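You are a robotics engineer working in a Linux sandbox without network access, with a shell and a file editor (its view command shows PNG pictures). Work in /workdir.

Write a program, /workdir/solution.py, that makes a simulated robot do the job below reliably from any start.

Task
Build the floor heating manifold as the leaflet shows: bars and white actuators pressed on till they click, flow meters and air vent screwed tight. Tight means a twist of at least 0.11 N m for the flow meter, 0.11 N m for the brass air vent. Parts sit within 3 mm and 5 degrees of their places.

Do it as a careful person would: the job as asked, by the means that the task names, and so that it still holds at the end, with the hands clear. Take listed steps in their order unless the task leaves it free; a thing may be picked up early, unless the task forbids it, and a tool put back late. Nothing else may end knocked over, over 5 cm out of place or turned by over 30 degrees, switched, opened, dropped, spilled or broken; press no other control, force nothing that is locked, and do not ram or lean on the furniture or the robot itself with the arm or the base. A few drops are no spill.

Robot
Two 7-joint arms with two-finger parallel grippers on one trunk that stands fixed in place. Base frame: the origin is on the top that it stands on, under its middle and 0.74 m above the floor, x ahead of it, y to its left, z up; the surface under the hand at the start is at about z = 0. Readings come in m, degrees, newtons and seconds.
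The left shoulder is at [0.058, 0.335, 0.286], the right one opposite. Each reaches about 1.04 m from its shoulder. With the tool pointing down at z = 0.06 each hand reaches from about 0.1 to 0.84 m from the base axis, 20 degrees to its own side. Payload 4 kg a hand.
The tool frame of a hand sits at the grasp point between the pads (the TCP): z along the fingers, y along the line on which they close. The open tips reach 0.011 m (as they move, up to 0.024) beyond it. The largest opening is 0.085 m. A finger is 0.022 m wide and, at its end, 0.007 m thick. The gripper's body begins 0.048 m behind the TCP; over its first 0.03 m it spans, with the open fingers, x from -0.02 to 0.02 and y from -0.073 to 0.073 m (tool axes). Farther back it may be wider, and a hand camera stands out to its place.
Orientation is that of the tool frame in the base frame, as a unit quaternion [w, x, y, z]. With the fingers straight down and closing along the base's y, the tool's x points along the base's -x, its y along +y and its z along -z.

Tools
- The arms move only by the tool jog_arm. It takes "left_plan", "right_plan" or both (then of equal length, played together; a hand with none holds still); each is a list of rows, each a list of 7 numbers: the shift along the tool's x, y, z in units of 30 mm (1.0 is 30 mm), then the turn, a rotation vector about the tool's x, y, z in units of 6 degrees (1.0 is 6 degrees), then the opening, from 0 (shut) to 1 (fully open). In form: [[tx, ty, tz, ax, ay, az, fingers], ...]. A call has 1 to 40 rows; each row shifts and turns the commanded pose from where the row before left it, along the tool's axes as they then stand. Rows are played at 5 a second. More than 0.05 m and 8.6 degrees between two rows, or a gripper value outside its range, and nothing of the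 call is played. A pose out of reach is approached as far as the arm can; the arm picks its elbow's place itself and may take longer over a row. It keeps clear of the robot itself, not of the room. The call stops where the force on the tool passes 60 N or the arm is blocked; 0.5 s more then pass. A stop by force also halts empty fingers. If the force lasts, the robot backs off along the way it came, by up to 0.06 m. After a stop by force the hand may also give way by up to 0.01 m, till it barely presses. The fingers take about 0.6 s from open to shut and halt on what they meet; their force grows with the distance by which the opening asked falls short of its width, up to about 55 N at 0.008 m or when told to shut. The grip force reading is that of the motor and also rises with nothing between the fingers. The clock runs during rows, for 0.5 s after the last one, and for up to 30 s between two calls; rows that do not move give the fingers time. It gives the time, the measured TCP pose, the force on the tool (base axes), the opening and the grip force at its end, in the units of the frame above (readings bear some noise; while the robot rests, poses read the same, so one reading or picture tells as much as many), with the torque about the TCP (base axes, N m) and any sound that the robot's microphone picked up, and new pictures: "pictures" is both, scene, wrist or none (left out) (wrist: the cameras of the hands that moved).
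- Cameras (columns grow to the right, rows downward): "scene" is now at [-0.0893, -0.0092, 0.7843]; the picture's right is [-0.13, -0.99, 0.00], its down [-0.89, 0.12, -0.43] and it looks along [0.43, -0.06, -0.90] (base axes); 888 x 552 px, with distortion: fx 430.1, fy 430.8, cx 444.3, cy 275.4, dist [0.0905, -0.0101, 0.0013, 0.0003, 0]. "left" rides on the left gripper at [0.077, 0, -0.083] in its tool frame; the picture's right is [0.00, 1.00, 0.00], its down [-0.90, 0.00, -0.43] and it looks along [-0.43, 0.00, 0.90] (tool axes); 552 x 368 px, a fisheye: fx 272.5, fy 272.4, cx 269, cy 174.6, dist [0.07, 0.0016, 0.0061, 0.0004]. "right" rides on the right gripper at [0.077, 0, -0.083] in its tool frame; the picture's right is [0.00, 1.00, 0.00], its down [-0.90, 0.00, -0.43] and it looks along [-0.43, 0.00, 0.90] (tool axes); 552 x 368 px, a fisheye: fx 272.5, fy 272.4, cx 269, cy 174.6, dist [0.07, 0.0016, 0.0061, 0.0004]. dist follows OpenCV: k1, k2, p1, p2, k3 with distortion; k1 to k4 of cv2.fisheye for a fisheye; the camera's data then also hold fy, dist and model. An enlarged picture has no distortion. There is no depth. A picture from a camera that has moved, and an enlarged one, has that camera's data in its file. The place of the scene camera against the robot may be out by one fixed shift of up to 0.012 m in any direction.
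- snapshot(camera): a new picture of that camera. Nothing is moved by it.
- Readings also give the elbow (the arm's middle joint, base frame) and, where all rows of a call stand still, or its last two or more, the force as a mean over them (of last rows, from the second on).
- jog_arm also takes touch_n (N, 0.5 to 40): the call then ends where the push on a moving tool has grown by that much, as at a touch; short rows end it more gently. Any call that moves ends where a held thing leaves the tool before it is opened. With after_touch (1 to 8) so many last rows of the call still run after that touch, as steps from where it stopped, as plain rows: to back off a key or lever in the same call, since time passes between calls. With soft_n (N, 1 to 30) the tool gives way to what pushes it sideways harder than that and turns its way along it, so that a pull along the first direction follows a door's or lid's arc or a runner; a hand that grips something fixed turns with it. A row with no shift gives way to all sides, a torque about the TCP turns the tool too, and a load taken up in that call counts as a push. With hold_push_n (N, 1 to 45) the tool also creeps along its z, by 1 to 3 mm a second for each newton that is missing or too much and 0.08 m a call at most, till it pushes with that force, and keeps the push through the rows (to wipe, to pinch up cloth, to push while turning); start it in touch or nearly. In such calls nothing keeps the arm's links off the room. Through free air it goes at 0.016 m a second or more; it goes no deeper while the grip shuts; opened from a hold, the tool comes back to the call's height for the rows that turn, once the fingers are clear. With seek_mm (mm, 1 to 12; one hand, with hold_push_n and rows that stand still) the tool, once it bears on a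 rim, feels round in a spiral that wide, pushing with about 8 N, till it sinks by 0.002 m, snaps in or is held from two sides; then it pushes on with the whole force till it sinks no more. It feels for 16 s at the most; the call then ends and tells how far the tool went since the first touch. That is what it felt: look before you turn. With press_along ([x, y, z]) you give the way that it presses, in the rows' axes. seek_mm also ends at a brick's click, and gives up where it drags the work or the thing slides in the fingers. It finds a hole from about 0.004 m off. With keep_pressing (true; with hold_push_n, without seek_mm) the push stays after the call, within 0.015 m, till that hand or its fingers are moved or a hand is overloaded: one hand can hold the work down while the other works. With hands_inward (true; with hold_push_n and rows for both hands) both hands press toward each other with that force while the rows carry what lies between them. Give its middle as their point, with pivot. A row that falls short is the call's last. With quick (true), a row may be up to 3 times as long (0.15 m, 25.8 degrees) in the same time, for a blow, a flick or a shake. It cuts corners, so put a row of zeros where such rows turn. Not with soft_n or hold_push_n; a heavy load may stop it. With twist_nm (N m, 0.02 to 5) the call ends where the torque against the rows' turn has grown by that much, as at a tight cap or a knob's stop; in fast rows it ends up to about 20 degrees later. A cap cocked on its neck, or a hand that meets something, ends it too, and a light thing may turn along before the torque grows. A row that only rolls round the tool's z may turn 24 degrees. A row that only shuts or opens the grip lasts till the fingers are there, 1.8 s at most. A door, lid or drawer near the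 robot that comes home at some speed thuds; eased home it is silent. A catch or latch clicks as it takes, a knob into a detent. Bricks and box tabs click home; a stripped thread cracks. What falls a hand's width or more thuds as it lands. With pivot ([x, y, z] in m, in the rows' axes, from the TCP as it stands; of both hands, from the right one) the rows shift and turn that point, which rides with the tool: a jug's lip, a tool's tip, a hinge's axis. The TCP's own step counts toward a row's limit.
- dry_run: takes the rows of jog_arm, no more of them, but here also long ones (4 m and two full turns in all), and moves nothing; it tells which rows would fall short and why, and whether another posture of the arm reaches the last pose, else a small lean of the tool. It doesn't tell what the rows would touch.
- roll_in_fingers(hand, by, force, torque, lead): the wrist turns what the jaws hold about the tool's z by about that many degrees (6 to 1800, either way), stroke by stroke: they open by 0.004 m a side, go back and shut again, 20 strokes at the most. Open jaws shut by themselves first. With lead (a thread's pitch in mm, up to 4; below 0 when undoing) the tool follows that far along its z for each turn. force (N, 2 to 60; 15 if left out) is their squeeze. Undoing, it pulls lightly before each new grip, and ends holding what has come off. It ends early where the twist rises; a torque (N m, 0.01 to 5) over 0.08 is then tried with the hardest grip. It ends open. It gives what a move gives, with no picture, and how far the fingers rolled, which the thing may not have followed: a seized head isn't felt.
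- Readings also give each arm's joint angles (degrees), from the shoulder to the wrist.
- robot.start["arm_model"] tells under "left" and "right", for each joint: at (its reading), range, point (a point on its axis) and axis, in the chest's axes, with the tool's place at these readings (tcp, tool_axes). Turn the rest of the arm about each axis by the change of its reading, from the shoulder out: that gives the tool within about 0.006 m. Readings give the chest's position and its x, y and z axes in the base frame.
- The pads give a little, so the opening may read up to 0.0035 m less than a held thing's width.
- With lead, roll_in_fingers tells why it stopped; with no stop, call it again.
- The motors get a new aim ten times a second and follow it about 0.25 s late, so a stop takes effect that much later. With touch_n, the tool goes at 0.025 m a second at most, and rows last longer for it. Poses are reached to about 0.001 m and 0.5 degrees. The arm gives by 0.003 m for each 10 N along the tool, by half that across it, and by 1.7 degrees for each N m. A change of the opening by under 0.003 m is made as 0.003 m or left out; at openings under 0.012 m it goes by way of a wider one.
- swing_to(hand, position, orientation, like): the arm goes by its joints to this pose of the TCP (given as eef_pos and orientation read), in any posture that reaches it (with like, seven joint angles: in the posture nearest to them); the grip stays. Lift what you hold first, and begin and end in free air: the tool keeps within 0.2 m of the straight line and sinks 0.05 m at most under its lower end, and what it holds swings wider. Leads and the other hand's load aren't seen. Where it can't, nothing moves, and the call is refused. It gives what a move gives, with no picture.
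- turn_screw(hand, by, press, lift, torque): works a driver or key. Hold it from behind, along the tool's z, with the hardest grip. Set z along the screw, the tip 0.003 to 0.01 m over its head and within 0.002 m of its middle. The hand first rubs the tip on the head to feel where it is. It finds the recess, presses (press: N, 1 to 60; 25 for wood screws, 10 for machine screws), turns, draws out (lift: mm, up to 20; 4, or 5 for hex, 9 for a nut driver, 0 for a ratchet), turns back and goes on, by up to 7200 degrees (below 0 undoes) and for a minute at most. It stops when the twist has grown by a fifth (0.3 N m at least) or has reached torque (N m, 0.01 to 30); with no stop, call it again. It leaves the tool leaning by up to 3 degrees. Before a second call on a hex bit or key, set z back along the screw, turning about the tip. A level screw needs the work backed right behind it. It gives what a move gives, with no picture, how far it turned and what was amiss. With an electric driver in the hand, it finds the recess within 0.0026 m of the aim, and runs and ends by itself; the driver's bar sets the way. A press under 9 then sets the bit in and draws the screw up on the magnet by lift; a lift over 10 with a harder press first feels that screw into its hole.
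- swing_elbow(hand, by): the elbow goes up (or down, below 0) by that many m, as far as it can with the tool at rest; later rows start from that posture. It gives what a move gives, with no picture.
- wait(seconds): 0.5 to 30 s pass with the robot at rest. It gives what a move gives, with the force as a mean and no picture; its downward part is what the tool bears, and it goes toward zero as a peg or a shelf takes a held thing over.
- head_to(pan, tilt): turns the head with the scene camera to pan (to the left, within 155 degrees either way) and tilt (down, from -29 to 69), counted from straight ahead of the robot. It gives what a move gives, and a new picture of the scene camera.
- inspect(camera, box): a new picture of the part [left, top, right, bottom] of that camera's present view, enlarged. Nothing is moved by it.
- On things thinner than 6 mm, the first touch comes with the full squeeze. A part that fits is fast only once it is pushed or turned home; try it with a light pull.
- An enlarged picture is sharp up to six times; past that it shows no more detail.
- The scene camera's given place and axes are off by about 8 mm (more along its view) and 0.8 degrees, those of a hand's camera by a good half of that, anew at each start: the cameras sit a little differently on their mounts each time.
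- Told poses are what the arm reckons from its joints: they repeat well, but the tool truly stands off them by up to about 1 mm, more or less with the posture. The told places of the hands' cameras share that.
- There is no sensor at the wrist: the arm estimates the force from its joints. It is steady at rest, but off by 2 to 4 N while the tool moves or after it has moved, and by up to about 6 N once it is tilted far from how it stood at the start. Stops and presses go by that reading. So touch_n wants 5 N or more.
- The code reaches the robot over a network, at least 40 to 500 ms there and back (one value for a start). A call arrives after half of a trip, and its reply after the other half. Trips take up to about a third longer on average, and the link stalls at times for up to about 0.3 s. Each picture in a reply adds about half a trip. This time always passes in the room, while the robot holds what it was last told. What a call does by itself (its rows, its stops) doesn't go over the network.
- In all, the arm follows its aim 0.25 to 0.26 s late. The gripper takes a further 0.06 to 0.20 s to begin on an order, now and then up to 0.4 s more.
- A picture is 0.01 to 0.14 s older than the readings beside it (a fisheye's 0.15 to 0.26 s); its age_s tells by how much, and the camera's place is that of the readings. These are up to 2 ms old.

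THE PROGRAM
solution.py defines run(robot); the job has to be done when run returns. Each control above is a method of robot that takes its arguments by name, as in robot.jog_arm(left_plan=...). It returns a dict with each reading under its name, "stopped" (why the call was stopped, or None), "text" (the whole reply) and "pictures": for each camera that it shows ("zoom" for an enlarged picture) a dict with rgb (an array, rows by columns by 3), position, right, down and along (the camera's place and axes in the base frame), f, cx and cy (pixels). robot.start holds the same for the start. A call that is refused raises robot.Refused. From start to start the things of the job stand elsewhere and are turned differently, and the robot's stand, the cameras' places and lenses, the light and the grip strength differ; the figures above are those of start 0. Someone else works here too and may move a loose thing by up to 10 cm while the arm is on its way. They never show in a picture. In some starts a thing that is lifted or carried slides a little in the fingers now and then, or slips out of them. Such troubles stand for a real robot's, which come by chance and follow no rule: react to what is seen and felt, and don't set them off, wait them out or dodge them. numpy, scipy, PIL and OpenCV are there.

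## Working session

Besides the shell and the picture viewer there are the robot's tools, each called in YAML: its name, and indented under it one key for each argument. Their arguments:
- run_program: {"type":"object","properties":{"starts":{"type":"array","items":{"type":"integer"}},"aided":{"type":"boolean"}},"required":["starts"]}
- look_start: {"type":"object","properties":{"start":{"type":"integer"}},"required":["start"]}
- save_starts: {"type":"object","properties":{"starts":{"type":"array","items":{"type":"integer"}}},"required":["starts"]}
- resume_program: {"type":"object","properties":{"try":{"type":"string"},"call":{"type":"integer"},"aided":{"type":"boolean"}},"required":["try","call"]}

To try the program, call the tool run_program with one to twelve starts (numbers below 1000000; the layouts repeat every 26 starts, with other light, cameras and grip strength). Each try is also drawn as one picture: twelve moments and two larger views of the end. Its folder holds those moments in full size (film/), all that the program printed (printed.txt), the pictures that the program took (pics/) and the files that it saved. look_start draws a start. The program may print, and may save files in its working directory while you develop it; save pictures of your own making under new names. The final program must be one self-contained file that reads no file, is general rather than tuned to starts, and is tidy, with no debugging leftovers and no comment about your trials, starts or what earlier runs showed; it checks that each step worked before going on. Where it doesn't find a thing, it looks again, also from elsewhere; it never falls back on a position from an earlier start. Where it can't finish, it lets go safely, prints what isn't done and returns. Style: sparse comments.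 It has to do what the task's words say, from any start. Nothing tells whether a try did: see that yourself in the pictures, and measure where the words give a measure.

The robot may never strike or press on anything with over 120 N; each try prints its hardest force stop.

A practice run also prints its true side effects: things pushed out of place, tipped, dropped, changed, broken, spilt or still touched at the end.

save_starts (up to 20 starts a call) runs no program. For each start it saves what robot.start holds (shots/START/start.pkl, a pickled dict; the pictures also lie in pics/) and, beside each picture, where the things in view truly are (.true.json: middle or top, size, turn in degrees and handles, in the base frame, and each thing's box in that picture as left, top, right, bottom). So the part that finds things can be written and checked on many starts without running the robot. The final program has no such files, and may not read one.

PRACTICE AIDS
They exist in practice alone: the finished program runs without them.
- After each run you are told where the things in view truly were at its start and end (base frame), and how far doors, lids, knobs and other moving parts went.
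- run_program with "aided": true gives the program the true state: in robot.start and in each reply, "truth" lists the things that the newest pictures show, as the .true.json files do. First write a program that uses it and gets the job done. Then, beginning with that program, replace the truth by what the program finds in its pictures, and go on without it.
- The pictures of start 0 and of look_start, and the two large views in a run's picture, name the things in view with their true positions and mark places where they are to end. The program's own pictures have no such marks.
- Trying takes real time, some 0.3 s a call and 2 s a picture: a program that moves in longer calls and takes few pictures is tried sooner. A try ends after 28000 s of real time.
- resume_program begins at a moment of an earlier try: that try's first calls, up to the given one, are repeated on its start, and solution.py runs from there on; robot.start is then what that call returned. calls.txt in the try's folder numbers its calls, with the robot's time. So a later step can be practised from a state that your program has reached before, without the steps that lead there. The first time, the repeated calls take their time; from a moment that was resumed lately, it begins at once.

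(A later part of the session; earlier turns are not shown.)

View /workdir/tmp/m.png

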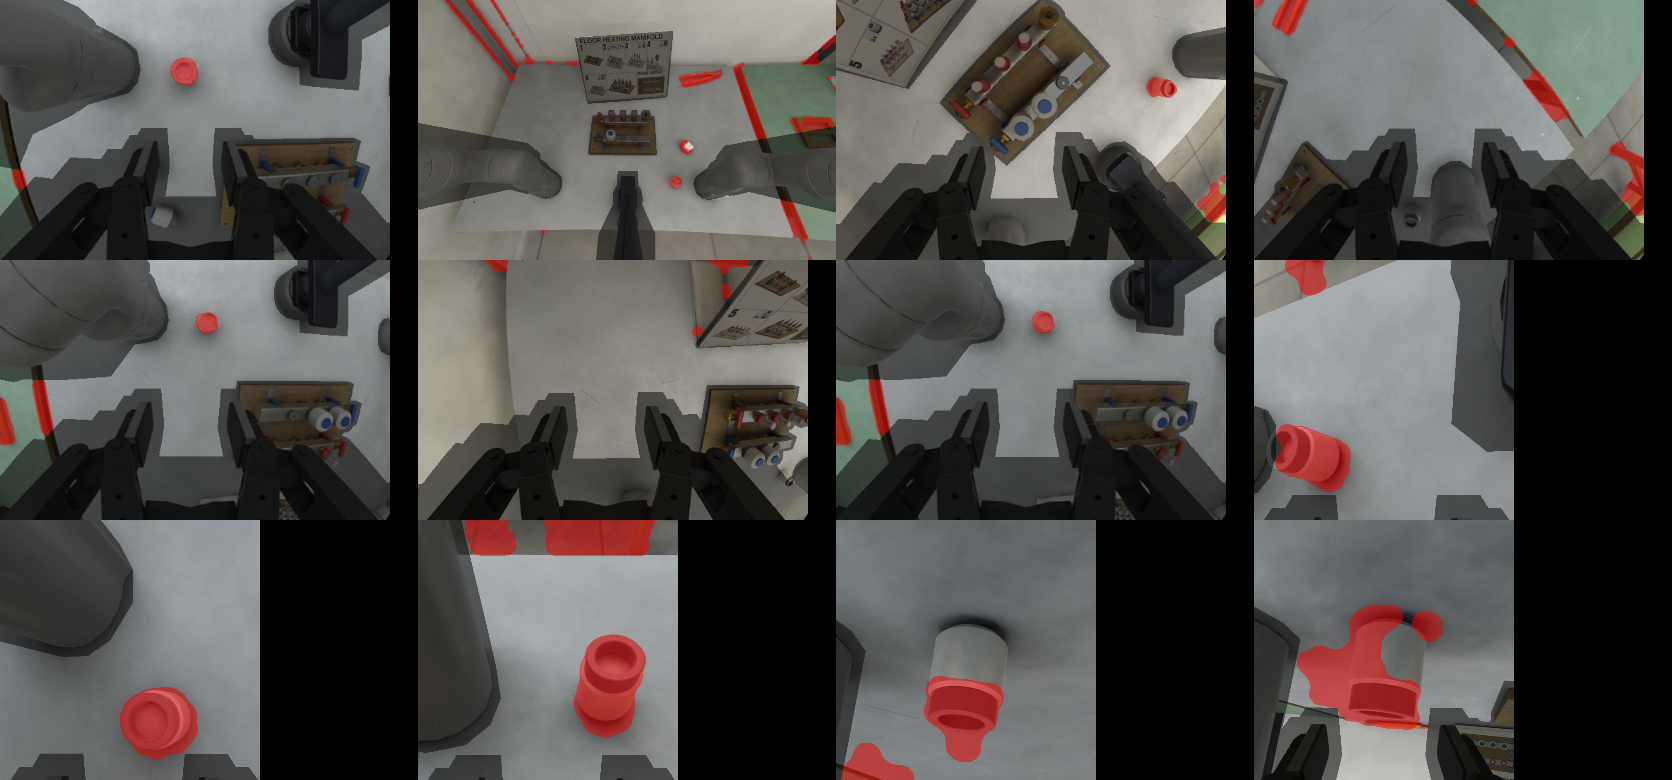

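```bash
cd /workdir; wc -l dev/p*.py; cat dev/build.sh; cat tmp/e6.py; cat tmp/ed.py
```

```text
    72 dev/p1_geom.py
    94 dev/p2_arm.py
   236 dev/p3_shapes.py
   326 dev/p4_vision.py
   360 dev/p5_plan.py
   172 dev/p6_robot.py
   751 dev/p7_job.py
  2011 total
#!/bin/bash
cd /workdir/dev; cat p1_geom.py p2_arm.py p3_shapes.py p4_vision.py p5_plan.py p6_robot.py p7_job.py > ../solution.py
[ "$1" = final ] || cat hook.py >> ../solution.py
python3 -m py_compile ../solution.py && wc -l ../solution.py
exec(open('/workdir/tmp/ed.py').read())
sub('p3_shapes','''        self.name, self.solids, self.area, self.spins = name, solids, area, spins
''','''        self.name, self.solids, self.upturned, self.area, self.spins = name, solids, solids, area, spins
''')
sub('p3_shapes','''for T in rests]

''','''for T in rests]

    def looks(self, T):
        """Its solids, in the colours that they show at this pose under light from above."""
        return self.upturned if T[2, 2] < -0.93 else self.solids

''')
sub('p3_shapes','''                      (90, 0, 146), (WHITE, (0, 0, 30)), 1200, (40, 40))
''','''                      (90, 0, 146, 180), (WHITE, (0, 0, 30)), 1200, (40, 40))
ACTUATOR.upturned = [disc(HOLE, 12.3, 0.3), disc(GREY, 18, 0.37), Round(DARK, 18, (0.4, 12.6)), Round(WHITE, (18, 20), (12.6, 14.6)),
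                     Round(GLASS, 20, (14.6, 44.1)), Round(GLASS, (20, 16.1), (44.1, 48.1))]
''')
sub('p4_vision','outline(kind.solids, T,','outline(kind.looks(T), T,',0)
sub('p4_vision','upright = kind.spins and rest[2, 2] > 0.9','upright = kind.spins and abs(rest[2, 2]) > 0.9')
sub('p4_vision','''    def contrast(self, uv''','''    def relief(self, hidden):
        """Compact patches that are rich in sharp edges, unlike the bare table and its soft shadows."""
        pixel = self.pixel(self.at_height(np.array(self.shape[::-1]) / 2, 0))
        fine, gaps, thin = (cv2.getStructuringElement(cv2.MORPH_ELLIPSE, (2 * round(max(1, r * MM / pixel)) + 1,) * 2) for r in (1, 11, 9))
        edges = (cv2.morphologyEx(self.log[..., 1], cv2.MORPH_GRADIENT, fine) > 0.06) & ~hidden
        filled = cv2.morphologyEx(edges.astype(np.uint8), cv2.MORPH_CLOSE, gaps) & ~hidden
        return cv2.morphologyEx(filled, cv2.MORPH_OPEN, thin) > 0

    def contrast(self, uv''')
def sub(f,a,b,n=1):
    f='/workdir/dev/'+f+('' if f.endswith('.py') else '.py');s=open(f).read();assert s.count(a)>=1,(f,a);s=s.replace(a,b) if n==0 else s.replace(a,b,n);open(f,'w').write(s)
def between(f,a,b,new):
    "replace from the start of a up to (not including) b"
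    f='/workdir/dev/'+f+('' if f.endswith('.py') else '.py');s=open(f).read();i=s.index(a);j=s.index(b,i) if b else len(s);open(f,'w').write(s[:i]+new+s[j:])
```

```bash
cd /workdir; cat dev/p7_job.py
```

```text
# ---------------------------------------------------------------- the work place

LOOKOUTS = [(0.3, 0), (0.25, -0.5), (0.25, 0.5), (0.1, -0.25), (0.1, 0.25), (0.5, -0.45), (0.5, 0.4), (0, -0.5), (0, 0.5)]


class Thing:
    """A loose part as last seen; close tells that a hand's camera saw it from near by."""

    def __init__(self, kind, T, score, close):
        self.kind, self.T, self.score, self.close = kind, T, score, close

    @property
    def middle(self):
        return apply(self.T, self.kind.middle)

    @property
    def upright(self):
        return self.T[2, 2] > 0.75

    @property
    def body(self):
        return self.kind.solids, self.T

    def overlaps(self, bodies, share=0):
        core = self.kind.middle + 0.6 * (self.kind.skin - self.kind.middle)
        return np.mean(clearance(apply(self.T, core)[:, None], 0, bodies) < 0) > share


class Bench:
    """What is known of the work place, and the ways to look at it and to move about in it."""

    def __init__(self, robot):
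        self.link = Link(robot)
        self.hands = [Hand(self.link, side) for side in ('left', 'right')]
        self.scene_correction = np.eye(4)
        self.edge = self.leaflet = self.board = self.lost = None
        self.fitted, self.loose, self.examined = [], [], []
        self.attempt = 0

    def other(self, hand):
        return self.hands[hand is self.hands[0]]

    @property
    def middle(self):
        """The y of the table's middle."""
        return self.edge - 0.625 if self.edge else self.board[1, 3]

    def mast(self):
        return mast_solids(self.link.state['head pan, tilt'][0]), np.eye(4)

    def manifold(self):
        return [] if self.board is None else [(BOARD.solids, self.board), *((kind.solids, self.board @ seat) for kind, seat in self.fitted)]

    def obstacles(self, without=None):
        wall = max((self.edge or 0) / MM + 60, 435)
        room = [Box(NONE, (680, 1000), (-1500, 1500), (0, 1500)), Box(NONE, (-1000, 1000), (wall, wall + 400), (0, 1500)),
                Box(NONE, (-220, 0), (-90, 90), (520, 900))]
        if self.leaflet is None:
            room.append(Box(NONE, (400, 700), (-700, 450), (0, 280)))
        leaflet = [] if self.leaflet is None else [(LEAFLET_HULL, self.leaflet)]
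        return [(room, np.eye(4)), self.mast(), *leaflet, *self.manifold(), *(thing.body for thing in self.loose if thing is not without)]

    def mover(self, hand, width=None, without=None, beside=None):
        """A planner for this hand, with the other one where it is, or as given."""
        other = self.other(hand)
        beside = [*other.bodies(), *other.load()] if beside is None else beside
        load = apply(hand.held, hand.kind.skin) if hand.kind else np.zeros((0, 3))
        return Mover(hand.arm, [*self.obstacles(without), *beside], hand.width if width is None else width, load)

    def aside(self, hand):
        """The bodies of the other arm when it is parked."""
        other = self.other(hand)
        return other.bodies(other.home)

    def ranked(self, hand, ways):
        """The ways in, as cost, goal index and posture, the best first; chance varies the choice after a failure."""
        index, Q, cost = ways
        cost = cost + hand.effort(Q) + 0.7 * self.attempt * RANDOM.random(index.max(initial=0) + 1)[index]
        return [(cost[k], index[k], Q[k]) for k in np.argsort(cost)]

    def travel(self, hand, ways):
        """Takes the arm to the best of the ranked postures that it finds a route to, and gives its goal's index."""
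        found = self.mover(hand).first_route(hand.q, ways, 0.1 * self.attempt)
        if not found:
            raise Trouble(f'no way was found for the {hand.side} hand')
        for waypoint in found[1]:
            hand.swing(waypoint)
        return found[0]

    def park(self, hand):
        if hand.home is None:
            goals = [pose([0.4, 0.32 * hand.sign, 0.66], frame(EX - EZ, -EY) @ turn(EZ, roll)) for roll in (0, -45, 45, -90, 90, 180)]
            self.travel(hand, self.ranked(hand, self.mover(hand).ways_in(goals, range(len(goals)))))
            hand.home = hand.q
        elif np.abs(hand.q - hand.home).max() > 20 or gap(hand.T, hand.arm.fk(hand.home))[0] > 0.02:
            self.travel(hand, [(0, 0, hand.home)])

    def view(self, hand=None, target=None, radius=0):
        """A new view from a hand's camera, or else from the scene camera."""
        picture = hand.picture(target, radius) if hand else self.link.call('snapshot', camera='scene')['pictures']['scene']
        robot = [self.mast()]
        for each in self.hands:
            arm, gripper = each.bodies()
            robot += [arm, (gripper[0][:2] + gripper[0][6:], gripper[1]) if each is hand else gripper]
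        view = View(picture, hand.correction if hand else self.scene_correction, robot)
        if self.board is not None:
            view.tell_brass_from([(BOARD.solids[:1], self.board)])
        return view

    def go_and_see(self, target, distance, hands=None, lean=0, heading=None, unlike=()):
        """Aims a hand's camera at the target from that far, and from another side than these views; gives that hand."""
        screens = [self.mast(), *self.manifold()[1:], *([(LEAFLET.solids, self.leaflet)] if self.leaflet is not None else [])]
        plans = []
        for hand in hands or self.hands:
            poses, leans, headings = map(np.array, zip(*viewpoints(target, hand.mount[:3, 3], distance)))
            costs = np.abs(leans - lean) / 25 + (0 if heading is None else np.abs((headings - heading + 180) % 360 - 180) / 15)
            eyes = carried(poses, hand.mount[None, :3, 3])[:, 0]
            costs += 4 * (cast(screens, target + 0.02 * EZ, unit(eyes - target))[0] < distance)
            costs += sum(3 * ramp(unit(eyes - target) @ unit(view.eye - target), 0.6, 0.95) for view in unlike)
            mover = self.mover(hand, beside=self.aside(hand))
            if ways := self.ranked(hand, mover.ways_in(poses, costs, most=30)):
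                plans.append((ways[0][0] + 2 * np.linalg.norm(hand.arm.shoulder - target), hand, mover, ways))
        for _, hand, mover, ways in sorted(plans, key=lambda plan: plan[0]):
            if mover.first_route(hand.q, ways, detours=0):
                self.park(self.other(hand))
                self.travel(hand, ways)
                return hand
        raise Trouble('there is no way to look there')

    def on_table(self, point):
        return -0.12 < point[0] < 0.72 and (self.edge is None or self.edge - 1.27 < point[1] < self.edge + 0.02)

    def on_board(self, point, margin=0):
        return (np.abs(apply(inverse(self.board), point)[:2]) < np.add([0.095, 0.15], margin)).all()

    def spot(self, view, kind, hidden):
        """Everything in the view that may be of this kind, the likeliest first."""
        found = []
        for colour, at in kind.spots:
            patches = blobs(view, (view.colours[colour] > 0.5) & ~hidden, apply(kind.rests[0], at)[2], kind.area)
            for uv, point in [(uv, point) for uv, point in zip(patches, view.at_height(patches, 0.03)) if self.on_table(point)][:8]:
                score, T = recognise(view, kind, colour, at, uv, 0.012 * (kind in PARTS and self.on_board(point)))
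                if T is not None:
                    found.append(Thing(kind, T, score, view.pixel(point) < 0.75 * MM + kind.size / 400))
        return sorted(found, key=lambda thing: -thing.score)

    def observe(self, view):
        """Brings the list of loose parts up to date with the view, and gives the view back."""
        fixed = [*self.manifold(), (LEAFLET.solids, self.leaflet), *(body for hand in self.hands for body in hand.load())]
        hidden = view.cover([*view.robot, *fixed[1:], (BOARD.solids[3:], self.board)], 2 * MM)
        unseen = [thing for thing in self.loose if rate(view, thing.kind, thing.T, fixed)[1] < 0.7]
        hidden |= view.cover([thing.body for thing in unseen if thing.close], 3 * MM)
        seen = []
        for group in ((RED_BAR, BLUE_BAR), (METER,), (ACTUATOR, VENT)):
            wanted = [kind for kind in group if self.missing(kind)]
            for thing in sorted((thing for kind in wanted for thing in self.spot(view, kind, hidden)), key=lambda thing: -thing.score):
                # From afar, the shine of the steel on the board looks much like a white part.
                least = max(LEAST[thing.kind], 0.4 - 0.02 * self.attempt if thing.close else 0.42 * self.on_board(thing.middle, 0.01))
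                if thing.score > least and not thing.overlaps([*fixed, *(other.body for other in seen)]):
                    thing.close &= rate(view, thing.kind, thing.T)[1] > 0.7
                    seen.append(thing)
            hidden |= view.cover([thing.body for thing in seen], 3 * MM)
        self.loose = seen + [thing for thing in unseen if not thing.overlaps([other.body for other in seen])]
        return view

    def strays(self, view, kind):
        """Patches in the view that have this kind's colour and that nothing known accounts for."""
        colour = kind.spots[0][0]
        mask, alike = view.colours[colour] > 0.5, (colour,)
        if colour == WHITE:
            # In the shade on the board, white is known only by not being wood.
            mask |= view.cover([(BOARD.solids[:1], self.board)], -4 * MM) & (view.colours[WOOD] < 0.2)
            alike = WHITE, STEEL, GLASS, GREY, RED, BLUE, DARK, HOLE
        known = [*self.manifold(), *(thing.body for thing in self.loose if thing.kind is not kind or thing.close)]
        known = [([solid for solid in solids if solid.colour % SHADE in alike], T) for solids, T in known]
        mask &= ~view.cover([*view.robot, (LEAFLET.solids, self.leaflet), *known], 3 * MM)
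        spots = blobs(view, mask, 0.03, kind.area)
        return [uv for uv, point in zip(spots, view.at_height(spots, 0.03)) if self.on_table(point) and point[0] > 0]

    def missing(self, kind):
        return sum(each is kind for each, _ in STEPS) - sum(each is kind for each, _ in self.fitted)

    def locate(self, view, kind, leniency=0):
        """The pose of the board or the leaflet in the view."""
        found = self.spot(view, kind, view.cover(view.robot, 0))
        if not found or found[0].score < LEAST[kind] - leniency - 0.03 * self.attempt:
            raise Trouble(f'the {kind.name} is not to be seen')
        return found[0].T

    def calibrate(self, hand, first):
        """Works out how the hand's camera truly sits, and the board's place, from four sides."""
        views, seen, hand.correction = [], [], np.eye(4)
        for heading, distance in ((0, 0.33), (90, 0.21), (180, 0.21), (-90, 0.33)):
            middle = apply(self.board, BOARD.middle)
            self.go_and_see(middle, distance, [hand], 20, heading)
            views.append(self.view(hand, middle, 0.6 * distance))
            seen.append(self.locate(views[-1], BOARD, 0.15))
            if first and len(seen) == 1:
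                self.board, self.leaflet = seen[0], seen[0] @ inverse(self.board) @ self.leaflet
        # An offset of the camera turns with the hand, which tells it from an error in the board's place.
        effects = np.vstack([np.hstack([np.eye(2), -view.T[:2, :2]]) for view in views])
        x, y, *offset = np.linalg.lstsq(effects, np.ravel([T[:2, 3] for T in seen]), rcond=None)[0]
        for view in views:
            view.T = view.T @ pose([*offset, 0])
        T, doubt = (pose([x, y, 0], self.board[:3, :3]), 10) if first else (self.board, 1)
        for reaches in ([12, 9, 6, 4], [6, 4, 2.5, 1.5, 1], [2.5, 1.5, 1]):
            T = fit(views, BOARD, T, [doubt, doubt, 0, 0, 0, doubt / 5], reaches, lens=[4, 4, 4, 0.5, 0.5, 0.5])
        if min(rate(view, BOARD, T)[0] for view in views) < LEAST[BOARD]:
            raise Trouble(f'the views of the {hand.side} camera do not agree on the board')
        self.board, hand.correction = T, inverse(views[0].told) @ views[0].T

    def set_up(self):
        self.edge = left_edge(self.view()) or self.edge
        for hand in self.hands:
            hand.line(shifted(hand.T, max(0, 0.41 - hand.T[2, 3]) * EZ))
        for hand in self.hands:
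            self.park(hand)
        self.link.call('head_to', pan=(0, -8, 8)[self.attempt % 3], tilt=62 - 2 * self.attempt)
        scene = self.view()
        self.edge = left_edge(scene) or self.edge
        self.board = rough = self.locate(scene, BOARD)
        self.leaflet = self.locate(scene, LEAFLET)
        for hand in self.hands:
            self.calibrate(hand, hand is self.hands[0])
        self.park(self.hands[1])
        scene = self.view()
        scene.T = self.board @ inverse(rough) @ scene.T
        fit([scene], BOARD, self.board, np.zeros(6), [10, 6, 4, 3], lens=[8, 8, 8, 0.6, 0.6, 0.6])
        self.scene_correction = inverse(scene.told) @ scene.T
        self.edge, self.leaflet = left_edge(scene) or self.edge, self.locate(scene, LEAFLET)
        self.observe(scene)

    def look_over(self, place=None, distance=0.4):
        """Observes the place with a hand's camera, or else the whole table with the scene camera; gives that view."""
        if place is not None:
            with contextlib.suppress(Trouble):
                return self.observe(self.view(self.go_and_see(place, distance)))
        for hand in self.hands:
            self.park(hand)
        return self.observe(self.view())

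    def examine(self, kind, point, guess=None):
        """The part near the point, which may lie askew, as views from three sides have it; or None."""
        views, reach, found = [], 2 * kind.size + 0.02, [(0, None)]
        for lean in (0, 38, 38):
            views.append(self.view(self.go_and_see(point, 0.17 + 0.7 * reach, lean=lean, unlike=views), point, reach))
        if guess is not None:
            T = fit(views, kind, guess, [3, 3, 0, 0, 0, 3], [5, 3, 2, 1.2], self.manifold())
            found.append((rate_all(views, kind, T, self.manifold()) + 0.02, T))
        for k, view in enumerate(views):
            for uv in self.strays(view, kind)[:2]:
                if max(score for score, _ in found) < 0.65:
                    found.append(recognise_askew(views[k:] + views[:k], kind, uv, self.manifold()))
        score, T = max(found, key=lambda item: item[0])
        if score < max(LEAST[kind] + 0.05, 0.42) or Thing(kind, T, score, True).overlaps(self.manifold(), 0.1):
            return None
        self.loose = [thing for thing in self.loose if not thing.overlaps([(kind.solids, T)])] + [Thing(kind, T, score, True)]
        return self.loose[-1]

    def follow_up(self, view, kind):
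        """A part of that kind behind one of the stray patches in the view, or None."""
        points = [view.at_height(uv, 0.03) for uv in self.strays(view, kind)]
        for point in sorted(points, key=lambda point: np.linalg.norm(point - self.board[:3, 3]))[:2]:
            if all(np.linalg.norm(point - other) > 0.04 for other in self.examined):
                self.examined.append(point)
< truncated lines 268-461 >
...totals = self.mover(giver, beside=self.aside(giver)).ways_in(poses, costs + cost, -0.07 * poses[:, None, :3, 2], most=160)
        totals += giver.effort(Q)
        best = list({index[k]: k for k in np.argsort(-totals)}.values())
        poses, Q, goals = poses[index[best]], Q[best], poses[index[best]] @ B
        ways = self.ranked(taker, self.mover(taker, opening, beside=[]).ways_in(goals, totals[best], -0.09 * goals[:, None, :3, 2]))
        found = {}
        for total, k, goal in ways[:150:2]:
            if k not in found and len(found) < 8:
                q = giver.arm.track(Q[[k]], poses[k], 12)[0][0]
                mover = self.mover(taker, opening, beside=[*giver.bodies(q), (giver.kind.solids, poses[k] @ giver.held)])
                if mover.gap(np.array([goal]))[0] > TRANSIT and mover.first_route(taker.home, [(0, 0, goal)], detours=0):
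                    found[k] = total, 0, q
        return list(found.values())

    def hand_over(self, giver):
        """Passes the part to the other hand, which takes it from its top; gives that hand, or None if it cannot be done."""
        taker, kind = self.other(giver), giver.kind
        opening = kind.top_width + 16 * MM
        offers = [offer for B, cost in takings(kind, giver.held)[:2] for offer in self.offers(giver, B, cost, opening)]
        if not offers:
            return None
        self.park(taker)
        self.travel(giver, sorted(offers, key=lambda offer: offer[0]))
        self.check_held(giver)
        choices = takings(kind, giver.held)
        goals = np.array([giver.T @ B for B, _ in choices]).reshape(-1, 4, 4)
        taker.fingers(opening)
        ways = self.mover(taker, beside=giver.bodies()).ways_in(goals, [cost for _, cost in choices], -0.09 * goals[:, None, :3, 2])
        grasp = inverse(giver.held) @ choices[self.travel(taker, self.ranked(taker, ways))][0]
        taker.mark()
        taker.line(giver.T @ giver.held @ grasp @ pose(-0.045 * EZ))
        before = giver.held
        self.check_held(giver, [self.view(taker, apply(giver.T @ giver.held, kind.middle), kind.size + 0.02)])
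        if apart(kind, before, giver.held) > (5 * MM if kind.spins else 10 * MM):
            raise Trouble(f'the {kind.name} has slid in the fingers')
        G = giver.T @ giver.held @ grasp
        taker.line(G @ pose(-0.03 * EZ))
        if taker.touch(G, 10) and gap(taker.T, G)[0] > 3 * MM:
            raise Trouble(f'the hands met over the {kind.name}')
        giver.check_load()
        held = inverse(grasp)
        taker.take(kind, pose(held[:3, 3], frame(held[:3, 2], EY)) if kind.spins else held, [kind.top_width], True)
        taker.trail.clear()
        giver.mark(-0.07 * giver.T[:3, 2])
        giver.let_go(14 * MM)
        giver.back_out()
        self.park(giver)
        return taker

    def ways_down(self, hand):
        """Tool poses that lay the held part on the table, well away from other things and within the reach of both hands,
        and the ranked ways to them."""
        choices = itertools.product(layings(hand.kind, hand.held, hand.width), range(0, 360, 30), self.free_places(0, 0.1)[0])
        goals, costs = map(np.array, zip(*((pose(point) @ turned(EZ, yaw) @ G, cost + (point[1] / 0.25) ** 2)
                                           for (G, cost), yaw, point in choices)))
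        bodies = [*self.obstacles(), *(body for each in self.hands for body in each.bodies(each.home))]
        rooms = clearance(carried(goals @ hand.held, hand.kind.skin[::13]), 0, bodies, 0.07)
        goals, costs = goals[rooms > 0.015], (costs - 50 * rooms)[rooms > 0.015]
        mover = self.mover(hand, hand.width + 12 * MM)
        return goals, self.ranked(hand, mover.ways_in(shifted(goals, 2 * MM * EZ), costs, from_above(goals)))

    def put_down(self, hand):
        self.park(self.other(hand))
        goals, ways = self.ways_down(hand)
        G = goals[self.travel(hand, ways)]
        hand.mark()
        hand.line(shifted(G, 0.03 * EZ))
        self.lower(hand, G)

    def lower(self, hand, G):
        """Lets the held part down towards that pose of the tool till it rests, and lets go of it."""
        hand.mark()
        hand.touch(shifted(G, -4 * MM * EZ), 7)
        self.loose.append(Thing(hand.kind, G @ hand.held, 2, False))
        hand.let_go(12 * MM)
        hand.back_out()

    def ways_to_seat(self, hand, kind, held, seat):
        """The poses that the part may take on its seat, and the ranked ways of this hand to bring it there."""
        seats = [seat @ turned(EZ, a) for a in (range(0, 360, 30) if kind.spins else [0])]
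        goals = [self.board @ each @ inverse(held) for each in seats]
        mover = Mover(hand.arm, [*self.obstacles(), *self.aside(hand)], kind.top_width + 10 * MM, apply(held, kind.skin))
        return seats, self.ranked(hand, mover.ways_in(goals, np.zeros(len(goals)), [0.07 * EZ, HOVER * EZ], 180 * (kind in SCREWED)))

    def fetch(self, kind, seat):
        """A hand that holds a part of that kind from its top and can reach the seat."""
        if self.holder() and self.attempt % 3 == 2:
            self.put_down(self.holder())
        if not self.holder():
            self.check_board()
        costs = [min((way[0] for G, _ in fitting_grasps(kind, [EY])[:2] for way in self.ways_to_seat(hand, kind, inverse(G), seat)[1]),
                     default=np.inf) for hand in self.hands]
        fitters = [hand for hand, cost in zip(self.hands, costs) if cost < min(costs) + 1.5]
        for _ in range(4):
            hand = self.holder() or self.grip(self.find(kind), fitters)
            hand.back_out()
            if abs(hand.held[1, 2 * kind.spins]) < 0.1:
                self.check_held(hand)
                if not hand.ready and self.other(hand) in fitters:
                    hand = self.hand_over(hand) or hand
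                if hand.ready and self.ways_to_seat(hand, kind, hand.held, seat)[1]:
                    return hand
            self.put_down(hand)
        raise Trouble(f'the {kind.name} cannot be taken in a way that suits its fitting')

    def refit_board(self, view, others=()):
        """The board's pose as this view has it, by all that is built on it."""
        whole = Kind('manifold', [solid for solids, T in self.manifold() for solid in moved(solids, inverse(self.board) @ T)], [], [], 0, 4)
        return fit([view], whole, self.board, [1.5, 1.5, 1, 0.1, 0.1, 0.3], [3, 2, 1.2, 0.8], [*others, *(thing.body for thing in self.loose)])

    def set_on(self, hand, seat):
        """Lowers the part onto its seat till it touches, and gives the seat's pose as the hand's camera has it."""
        kind = hand.kind
        seats, ways = self.ways_to_seat(hand, kind, hand.held, seat)
        self.park(self.other(hand))
        self.at_seat, self.rolled, self.tight, self.link.clicked = True, 0, False, False
        seat = seats[self.travel(hand, ways)]
        hand.mark()
        self.check_held(hand)
        target = self.board @ seat
        for _ in range(4):
            hand.line(shifted(target, HOVER * EZ) @ inverse(hand.held))
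            view = self.check_held(hand)
            target = self.refit_board(view, hand.load()) @ seat
            if apart(kind, hand.T @ hand.held, shifted(target, HOVER * EZ)) < (2 if kind.spins else 5) * MM:
                break
        hand.line(shifted(target, (REST[kind] + 8) * MM * EZ) @ inverse(hand.held), 0.01)
        hand.touch(shifted(target, (REST[kind] - 7) * MM * EZ) @ inverse(hand.held), 8)
        if self.height(hand, target) > REST[kind] + 3:
            hand.hold(15, seek_mm=4)
            hand.relax()
        if self.height(hand, target) > REST[kind] + (4 if kind.spins else 11):
            raise Trouble(f'the {kind.name} stands {self.height(hand, target):.0f} mm over its seat')
        return target

    @staticmethod
    def height(hand, target):
        return ((hand.T @ hand.held)[2, 3] - target[2, 3]) / MM

    def press(self, hand):
        """Presses down till there is a click, and tells whether there was one."""
        if not self.link.clicked:
            hand.hold(45)
        for _ in range(14):
            if not self.link.clicked and hand.reading('wrist_force')[2] < 54:
                hand.play([shifted(hand.T, -2 * MM * EZ)])
        hand.relax()
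        return self.link.clicked

    def press_again(self, seat):
        """Presses with shut fingers on whatever stands highest over the seat."""
        points = np.vstack([apply(each, kind.skin) for kind, each in self.fitted])
        top = points[np.linalg.norm(points[:, :2] - seat[:2, 3], axis=1) < 0.02, 2].max()
        goals = [self.board @ pose([*seat[:2, 3], top + tips(0) + 8 * MM], frame(-EZ, turn(EZ, a) @ EY)) for a in range(0, 360, 45)]
        hand = min(self.hands, key=lambda hand: abs(np.linalg.norm((hand.arm.shoulder - goals[0][:3, 3])[:2]) - 0.45))
        self.park(self.other(hand))
        hand.fingers(0)
        G = goals[self.travel(hand, self.ranked(hand, self.mover(hand).ways_in(goals, np.zeros(len(goals)), [0.05 * EZ])))]
        hand.mark()
        hand.touch(shifted(G, -14 * MM * EZ), 8)
        self.link.clicked = False
        self.press(hand)
        hand.back_out()

    def make_good(self):
        """If a part has been heard to pop out since it was pressed on, presses them all home again till it clicks."""
        pressed = [seat for kind, seat in self.fitted if kind not in SCREWED]
        for seat in pressed:
            if self.link.clicks < len(pressed):
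                self.press_again(seat)
        self.link.clicks = len(pressed)

    def start_thread(self, hand, target):
        """Gives the held part its first turn about its own axis, then sets the open hand true over it."""
        start = hand.T
        axis = pose((start @ hand.held)[:3, 3])
        hand.play([axis @ turned(EZ, -a) @ inverse(axis) @ start for a in range(7, 141, 7)], hold_push_n=8)
        hand.relax()
        true = pose([*target[:2, 3], hand.T[2, 3] + 2 * MM], frame(-EZ, start[:3, 1]))
        hand.let_go(9 * MM)
        hand.line(true)

    def roll(self, hand, by, **options):
        """Rolls the part in the fingers, and tells whether it held the torque asked for."""
        hand.kind = None
        reply = self.link.call('roll_in_fingers', hand=hand.side, by=by, lead=np.copysign(2, by), force=25, **options)
        hand.opening = hand.width
        if hand.width < 0.01:
            raise Trouble('the fingers found nothing to turn')
        self.rolled += np.copysign(reply['fingers rolled'], by)
        return 'torque asked for' in str(reply['stopped'])

    def tighten(self, hand, kind):
        """Screws the part on till it holds the torque at the end of its thread; where it jams sooner, it is eased back."""
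        for _ in range(6):
            if self.roll(hand, 720, torque=0.2):
                self.tight = self.rolled > 750
                if self.tight:
                    return
                self.roll(hand, -120)
        raise Trouble(f'the {kind.name} does not come tight')

    def on_seat(self, kind, seat):
        """The part that a hand's camera sees standing on that seat, or None."""
        middle = apply(self.board @ seat, kind.middle)
        view = self.view(self.go_and_see(middle, 0.25, lean=38), middle, kind.size + 0.08)
        view.T = self.board @ inverse(self.refit_board(view)) @ view.T
        fits = [fit([view], kind, shifted(self.board @ seat, lift * MM * EZ), [0.7, 0.7, 3, 1, 1, 0.5], [4, 3, 2, 1.2, 0.8], self.manifold())
                for lift in (0, REST[kind])]
        score, T = max(((rate(view, kind, T, self.manifold())[0], T) for T in fits), key=lambda item: item[0])
        lift = np.clip((T - self.board @ seat)[2, 3], 0, REST[kind] * MM)
        return Thing(kind, shifted(self.board @ seat, lift * EZ), score, True) if score > 0.45 else None

    def fasten(self, kind, seat):
        """Brings a part onto the seat, or takes up the one that was left loose there, and makes it fast."""
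        standing = self.on_seat(kind, seat) if self.at_seat and not self.holder() else None
        if standing:
            hand = self.grip(standing, self.hands, 180 * (kind in SCREWED))
        else:
            hand = self.fetch(kind, seat)
            target = self.set_on(hand, seat)
            if kind in SCREWED:
                self.start_thread(hand, target)
        hand.trail.clear()
        hand.mark(0.075 * EZ)
        if kind in SCREWED:
            self.tighten(hand, kind)
        elif not self.press(hand):
            raise Trouble(f'the {kind.name} did not click')
        hand.let_go(11 * MM)
        hand.back_out()

    def is_fast(self, kind):
        return self.at_seat and (self.tight if kind in SCREWED else self.link.clicked)

    def build(self):
        """Does the next step."""
        kind, seat = STEPS[len(self.fitted)]
        if not self.is_fast(kind):
            self.fasten(kind, seat)
        if not self.is_fast(kind):
            raise Trouble(f'the {kind.name} came loose again')
        self.fitted.append((kind, seat))
        self.at_seat = False

    def recover(self):
        """Opens the hands that carry nothing, and brings both into free air."""
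        for hand in sorted(self.hands, key=lambda hand: bool(hand.kind)):
            if not hand.kind and hand.opening == 0:
                hand.let_go(11 * MM)
            hand.back_out()

    def persist(self, name, step, tries):
        """Tries a step till it works, and tells whether it did. A slip does not count against the way that was tried."""
        self.attempt = 0
        for _ in range(3 * tries):
            try:
                self.recover()
                step()
                return True
            except Dropped as slip:
                print(f'{name}: {slip}')
                self.lost = slip.place
            except (Trouble, ValueError, ArithmeticError, IndexError, cv2.error) as trouble:
                print(f'{name}: {trouble}')
                self.attempt += 1
                if self.attempt == tries:
                    break
        return False

    def finish(self):
        for hand in self.hands:
            if hand.kind and self.attempt < 2:
                self.put_down(hand)
            elif hand.kind:
                self.lower(hand, shifted(hand.T, -apply(hand.T @ hand.held, hand.kind.skin)[:, 2].min() * EZ))
        for hand in self.hands:
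            self.park(hand)


def run(robot):
    job = Job(robot)
    if job.persist('looking round', job.set_up, 4):
        for kind, _ in STEPS:
            if not (job.persist(kind.name, job.build, 8) and job.persist('pressing home again', job.make_good, 3)):
                break
    job.persist('clearing the hands', job.finish, 4)
    left = [kind.name for kind, _ in STEPS[len(job.fitted):]]
    if job.link.clicks < sum(kind not in SCREWED for kind, _ in job.fitted):
        left.append('a part that has popped out again')
    print('Not fitted: ' + ', '.join(left) if left else 'The manifold is built.')
```

```bash
cd /workdir; sed -n 262,465p dev/p7_job.py
```

```text
    def follow_up(self, view, kind):
        """A part of that kind behind one of the stray patches in the view, or None."""
        points = [view.at_height(uv, 0.03) for uv in self.strays(view, kind)]
        for point in sorted(points, key=lambda point: np.linalg.norm(point - self.board[:3, 3]))[:2]:
            if all(np.linalg.norm(point - other) > 0.04 for other in self.examined):
                self.examined.append(point)
                with contextlib.suppress(Trouble):
                    if thing := self.examine(kind, point):
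                        return thing
        return None

    def confirm(self, thing, heading):
        """The part as it is seen from near by, or None if it is not there."""
        self.loose.remove(thing)
        hand = self.go_and_see(thing.middle, 0.2 + thing.kind.size, heading=heading)
        for radius in (0.06, 0.14):
            view = self.observe(self.view(hand, thing.middle, thing.kind.size + radius))
            near = {np.linalg.norm(each.middle - thing.middle): each for each in self.loose if each.kind is thing.kind and each.close}
            if near and min(near) < radius + 0.04:
                thing = near[min(near)]
                if thing.score < 0.58:
                    thing.close = False
                    with contextlib.suppress(Trouble):
                        return self.examine(thing.kind, thing.middle, thing.T) or thing
                return thing
        return self.follow_up(view, thing.kind)

    def check_board(self):
        """Looks closely at whatever seemed from afar to lie on the board, where it would be in the way."""
        for thing in [thing for thing in self.loose if not thing.close and self.on_board(thing.middle, 0.01)]:
            if thing in self.loose:
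                with contextlib.suppress(Trouble):
                    self.confirm(thing, None)

    def find(self, kind):
        """A loose part of that kind, freshly seen from near by. It looks from ever more places till there is one."""
        view, self.examined = None, []
        if self.lost is not None:
            known, place, self.lost = [thing.middle for thing in self.loose], self.lost * [1, 1, 0], None
            view = self.look_over(place, 0.33)
            new = [thing for thing in self.loose if thing.kind is kind and all(np.linalg.norm(thing.middle - point) > 0.02 for point in known)]
            for thing in new:
                thing.score += 1
            if not new and (thing := self.follow_up(view, kind)):
                return thing
        places = [np.array([x, self.middle + y, 0]) for x, y in LOOKOUTS]
        for place in [None, *places, None, None]:
            for heading in (None, *RANDOM.uniform(0, 360, 3)):
                if things := [thing for thing in self.loose if thing.kind is kind]:
                    thing = max(things, key=lambda thing: thing.score + 0.15 * thing.close + 0.2 * self.attempt * RANDOM.random())
                    if thing := self.confirm(thing, heading):
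                        return thing
            if view and (thing := self.follow_up(view, kind)):
                return thing
            view = self.look_over(place)
        raise Trouble(f'no {kind.name} is to be found')


# ---------------------------------------------------------------- the job

def seat(row, along, height):
    return pose([row * 0.047, -along * MM, height * MM], turn(EZ, -90))


STEPS = [(RED_BAR, seat(1, 0, 51)), (BLUE_BAR, seat(-1, 0, 51)), *((METER, seat(1, x, 66.5)) for x in (-50, 0, 50)),
         (VENT, seat(1, 102, 66.5)), *((ACTUATOR, seat(-1, x, 66)) for x in (-50, 0, 50))]
LEAST = {BOARD: 0.33, LEAFLET: 0.37, RED_BAR: 0.45, BLUE_BAR: 0.45, METER: 0.42, VENT: 0.45, ACTUATOR: 0.25}
SCREWED = (METER, VENT)
HOVER = 0.035
REST = {RED_BAR: 1.5, BLUE_BAR: 1.5, METER: 7.5, VENT: 7.5, ACTUATOR: 2}


def from_above(goals):
    """The vias of a way in that comes along the fingers and ends as steeply as it can with the part between them."""
    ups = [unit(EZ - G[2, 1] * G[:3, 1]) for G in goals]
    return np.array([[0.035 * up - 0.075 * G[:3, 2], 0.03 * up] for G, up in zip(goals, ups)]).reshape(-1, 2, 3)


class Job(Bench):
    """Of the part of the present step: whether it has been at its seat, how far it was rolled there, and whether it came tight."""

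    at_seat, rolled, tight = False, 0, False

    def holder(self):
        return next((hand for hand in self.hands if hand.kind), None)

    def check_held(self, hand, more=()):
        """Measures where the part sits in the fingers, with the hand's own camera and any further views."""
        kind, tool = hand.kind, hand.T
        T, axes = tool @ hand.held, tool[:3, :3]
        views = [self.view(hand, apply(T, kind.middle), kind.size + 0.045), *more]
        pivot, down = tool @ pose(EZ * (tips(hand.width) - 0.012)), unit(axes[2, 1] * axes[:, 1] - EZ)
        tilts = range(-64, 65, 4) if more else range(-16, 17, 4)
        slid = [pivot @ turned(EY, tilt) @ inverse(pivot) @ shifted(T, by * MM * down) for tilt in tilts for by in (0, 6)]
        starts = [T]
        for view in views:
            offsets = grid(7.5, 1.5, unit(np.cross(axes[:, 1], pivot[:3, 3] - view.eye)), axes[:, 1] / 6)
            starts += [start for _, start in search([view], kind, slid, offsets, 1.5 * MM, view.robot, best=1)]
        kept = fit(views, kind, T, [1.2, 0.6, 1.2, 0.4, 1.5, 0.4], [2.5, 1.5, 1, 0.8], axes=axes)

        def merit(found):
            # Seen from its end, a part has few edges to bear it out.
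            edges = [sum(len(outline(kind.solids, each, view.eye, kind.step)[0]) for view in views) for each in (found, T)]
            score = np.mean([rate(view, kind, found)[0] for view in views]) * min(1, edges[0] / edges[1]) ** 0.7
            return score - 0.25 * min(apart(kind, found, T) / kind.size, 0.5) + 0.03 * (found is kept)

        T = max([kept, *(fit(views, kind, start, [4, 0.7, 4, 0.5, 4, 0.5], [4, 3, 2, 1.2, 0.8], axes=axes) for start in starts)], key=merit)
        if merit(T) < 0.15:
            raise Trouble(f'the {kind.name} cannot be made out in the fingers')
        hand.held = inverse(tool) @ T
        return views[0]

    def approach(self, hand, thing, grasp, vias):
        """Goes in by the vias, following the part with the camera."""
        for via in vias:
            hand.line(shifted(thing.T @ grasp, via))
            hand.mark()
            view = self.view(hand, thing.middle, thing.kind.size + 0.03)
            if rate(view, thing.kind, thing.T, self.manifold())[1] < 0.2:
                continue
            T = fit([view], thing.kind, thing.T, [3, 3, 0, 0, 0, 3], [5, 3, 2, 1.2], self.manifold())
            if rate(view, thing.kind, T, self.manifold())[0] < 0.7 * LEAST[thing.kind] or apart(thing.kind, T, thing.T) > 8 * MM:
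                thing.close = False
                raise Trouble(f'the {thing.kind.name} is not where it was')
            thing.T = T

    def plan_grip(self, thing, choices, roll, fitters):
        """For each hand and opening that allow some of the choices: the cost, the hand, these choices and their ways in."""
        plans = []
        for hand, opening in itertools.product(self.hands, {choice[2] for choice in choices}):
            some = [choice for choice in choices if choice[2] == opening]
            goals, costs = [choice[0] for choice in some], [choice[3] for choice in some]
            mover = self.mover(hand, opening, thing, self.aside(hand))
            if ways := self.ranked(hand, mover.ways_in(goals, costs, from_above(goals), roll)):
                detour = 0 if (hand if thing.upright else self.other(hand)) in fitters else 5
                plans.append((ways[0][0] + np.linalg.norm(hand.arm.shoulder - thing.middle) + detour, hand, some, ways))
        return plans

    def shove(self, thing, bodies):
        """Slides the part to a roomier place with shut fingers, if there is a way."""
        choices = pushes(thing.kind, thing.T, bodies)
        goals, costs = [shifted(G, shift) for G, shift, _ in choices], [cost for _, _, cost in choices]
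        vias = np.array([[-shift - 0.11 * G[:3, 2], -shift, -shift * 2 / 3, -shift / 3] for G, shift, _ in choices]).reshape(-1, 4, 3)
        for hand in sorted(self.hands, key=lambda hand: np.linalg.norm(hand.arm.shoulder - thing.middle)):
            ways = self.ranked(hand, self.mover(hand, 0, thing, self.aside(hand)).ways_in(goals, costs, vias))
            if self.mover(hand, 0, beside=self.aside(hand)).first_route(hand.q, ways):
                self.park(self.other(hand))
                hand.fingers(0)
                G, shift, _ = choices[self.travel(hand, ways)]
                for goal in (G, shifted(G, shift)):
                    hand.mark()
                    if hand.touch(goal, 14):
                        break
                thing.T, thing.close = shifted(thing.T, (hand.T - G)[:3, 3] * [1, 1, 0]), False
                return hand.back_out()

    def grip(self, thing, fitters, roll=0):
        """Shuts a hand on the part where it lies, if possible so that it gets to one of the fitters, and gives that hand."""
        kind, bodies = thing.kind, [*self.obstacles(thing), *(foot_body(hand.arm) for hand in self.hands)]
        handy = handy_grasps(kind, thing.T, bodies)
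        plans = self.plan_grip(thing, handy, roll, fitters)
        if thing in self.loose and all(plan[0] > 6 for plan in plans):
            plans += self.plan_grip(thing, spare_grasps(kind, thing.T, bodies), roll, self.hands)
        if self.attempt % 3 == 2 and thing in self.loose:
            plans = [plan for plan in plans if plan[0] < 11]
        for _, hand, some, ways in sorted(plans, key=lambda plan: plan[0]):
            if self.mover(hand, some[0][2], beside=self.aside(hand)).first_route(hand.q, ways):
                break
        else:
            if thing in self.loose:
                self.shove(thing, bodies)
            raise Trouble(f'there was no way to grip the {kind.name}')
        self.park(self.other(hand))
        hand.fingers(some[0][2])
        G, width, _, _ = some[self.travel(hand, ways)]
        grasp, spare = inverse(thing.T) @ G, not any(G is choice[0] for choice in handy)
        self.approach(hand, thing, grasp, from_above([G])[0])
        G = thing.T @ grasp
        if hand.touch(G, 10) and gap(hand.T, G)[0] > 3 * MM:
            raise Trouble(f'the fingers met something over the {kind.name}')
        hand.take(kind, inverse(grasp), [width, kind.width, kind.top_width] if spare else [width], thing.upright and not spare)
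        self.loose = [each for each in self.loose if each is not thing]
        places = np.linspace(hand.trail[-1], hand.trail[0], 9)
        free = self.mover(hand).tool_gap(np.array([pose(place, G[:3, :3]) for place in places])) > TRANSIT
        hand.trail[0] = places[free.argmax() if free.any() else -1]
        return hand

    def free_places(self, height, room):
        """Places over the table with their costs; the dearest are those over the board."""
        points = np.array([(x, y, height) for x in (0.22, 0.28, 0.34) for y in self.middle + np.arange(-0.45, 0.46, 0.05)])
        outside = np.abs(apply(inverse(self.board), points)[:, 1]) - 0.15
        return points, 2.5 * ramp(outside, room, 0) + (points[:, 1] / 0.3) ** 2

    def offers(self, giver, B, cost, opening):
        """Postures in which the giver can hold the part out to the other hand, whose tool is to come to B, with costs."""
        taker = self.other(giver)
        places = [(point, extra + (z - 0.11) / 0.04 + np.linalg.norm(point - giver.T[:3, 3]))
                  for z in (0.11, 0.14, 0.2, 0.26) for point, extra in zip(*self.free_places(z, 0.06))]
        poses, costs = map(np.array, zip(*sorted(meetings(B, taker.sign, places), key=lambda item: item[1])[:500]))
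        index, Q, totals = self.mover(giver, beside=self.aside(giver)).ways_in(poses, costs + cost, -0.07 * poses[:, None, :3, 2], most=160)
        totals += giver.effort(Q)
        best = list({index[k]: k for k in np.argsort(-totals)}.values())
        poses, Q, goals = poses[index[best]], Q[best], poses[index[best]] @ B
        ways = self.ranked(taker, self.mover(taker, opening, beside=[]).ways_in(goals, totals[best], -0.09 * goals[:, None, :3, 2]))
```

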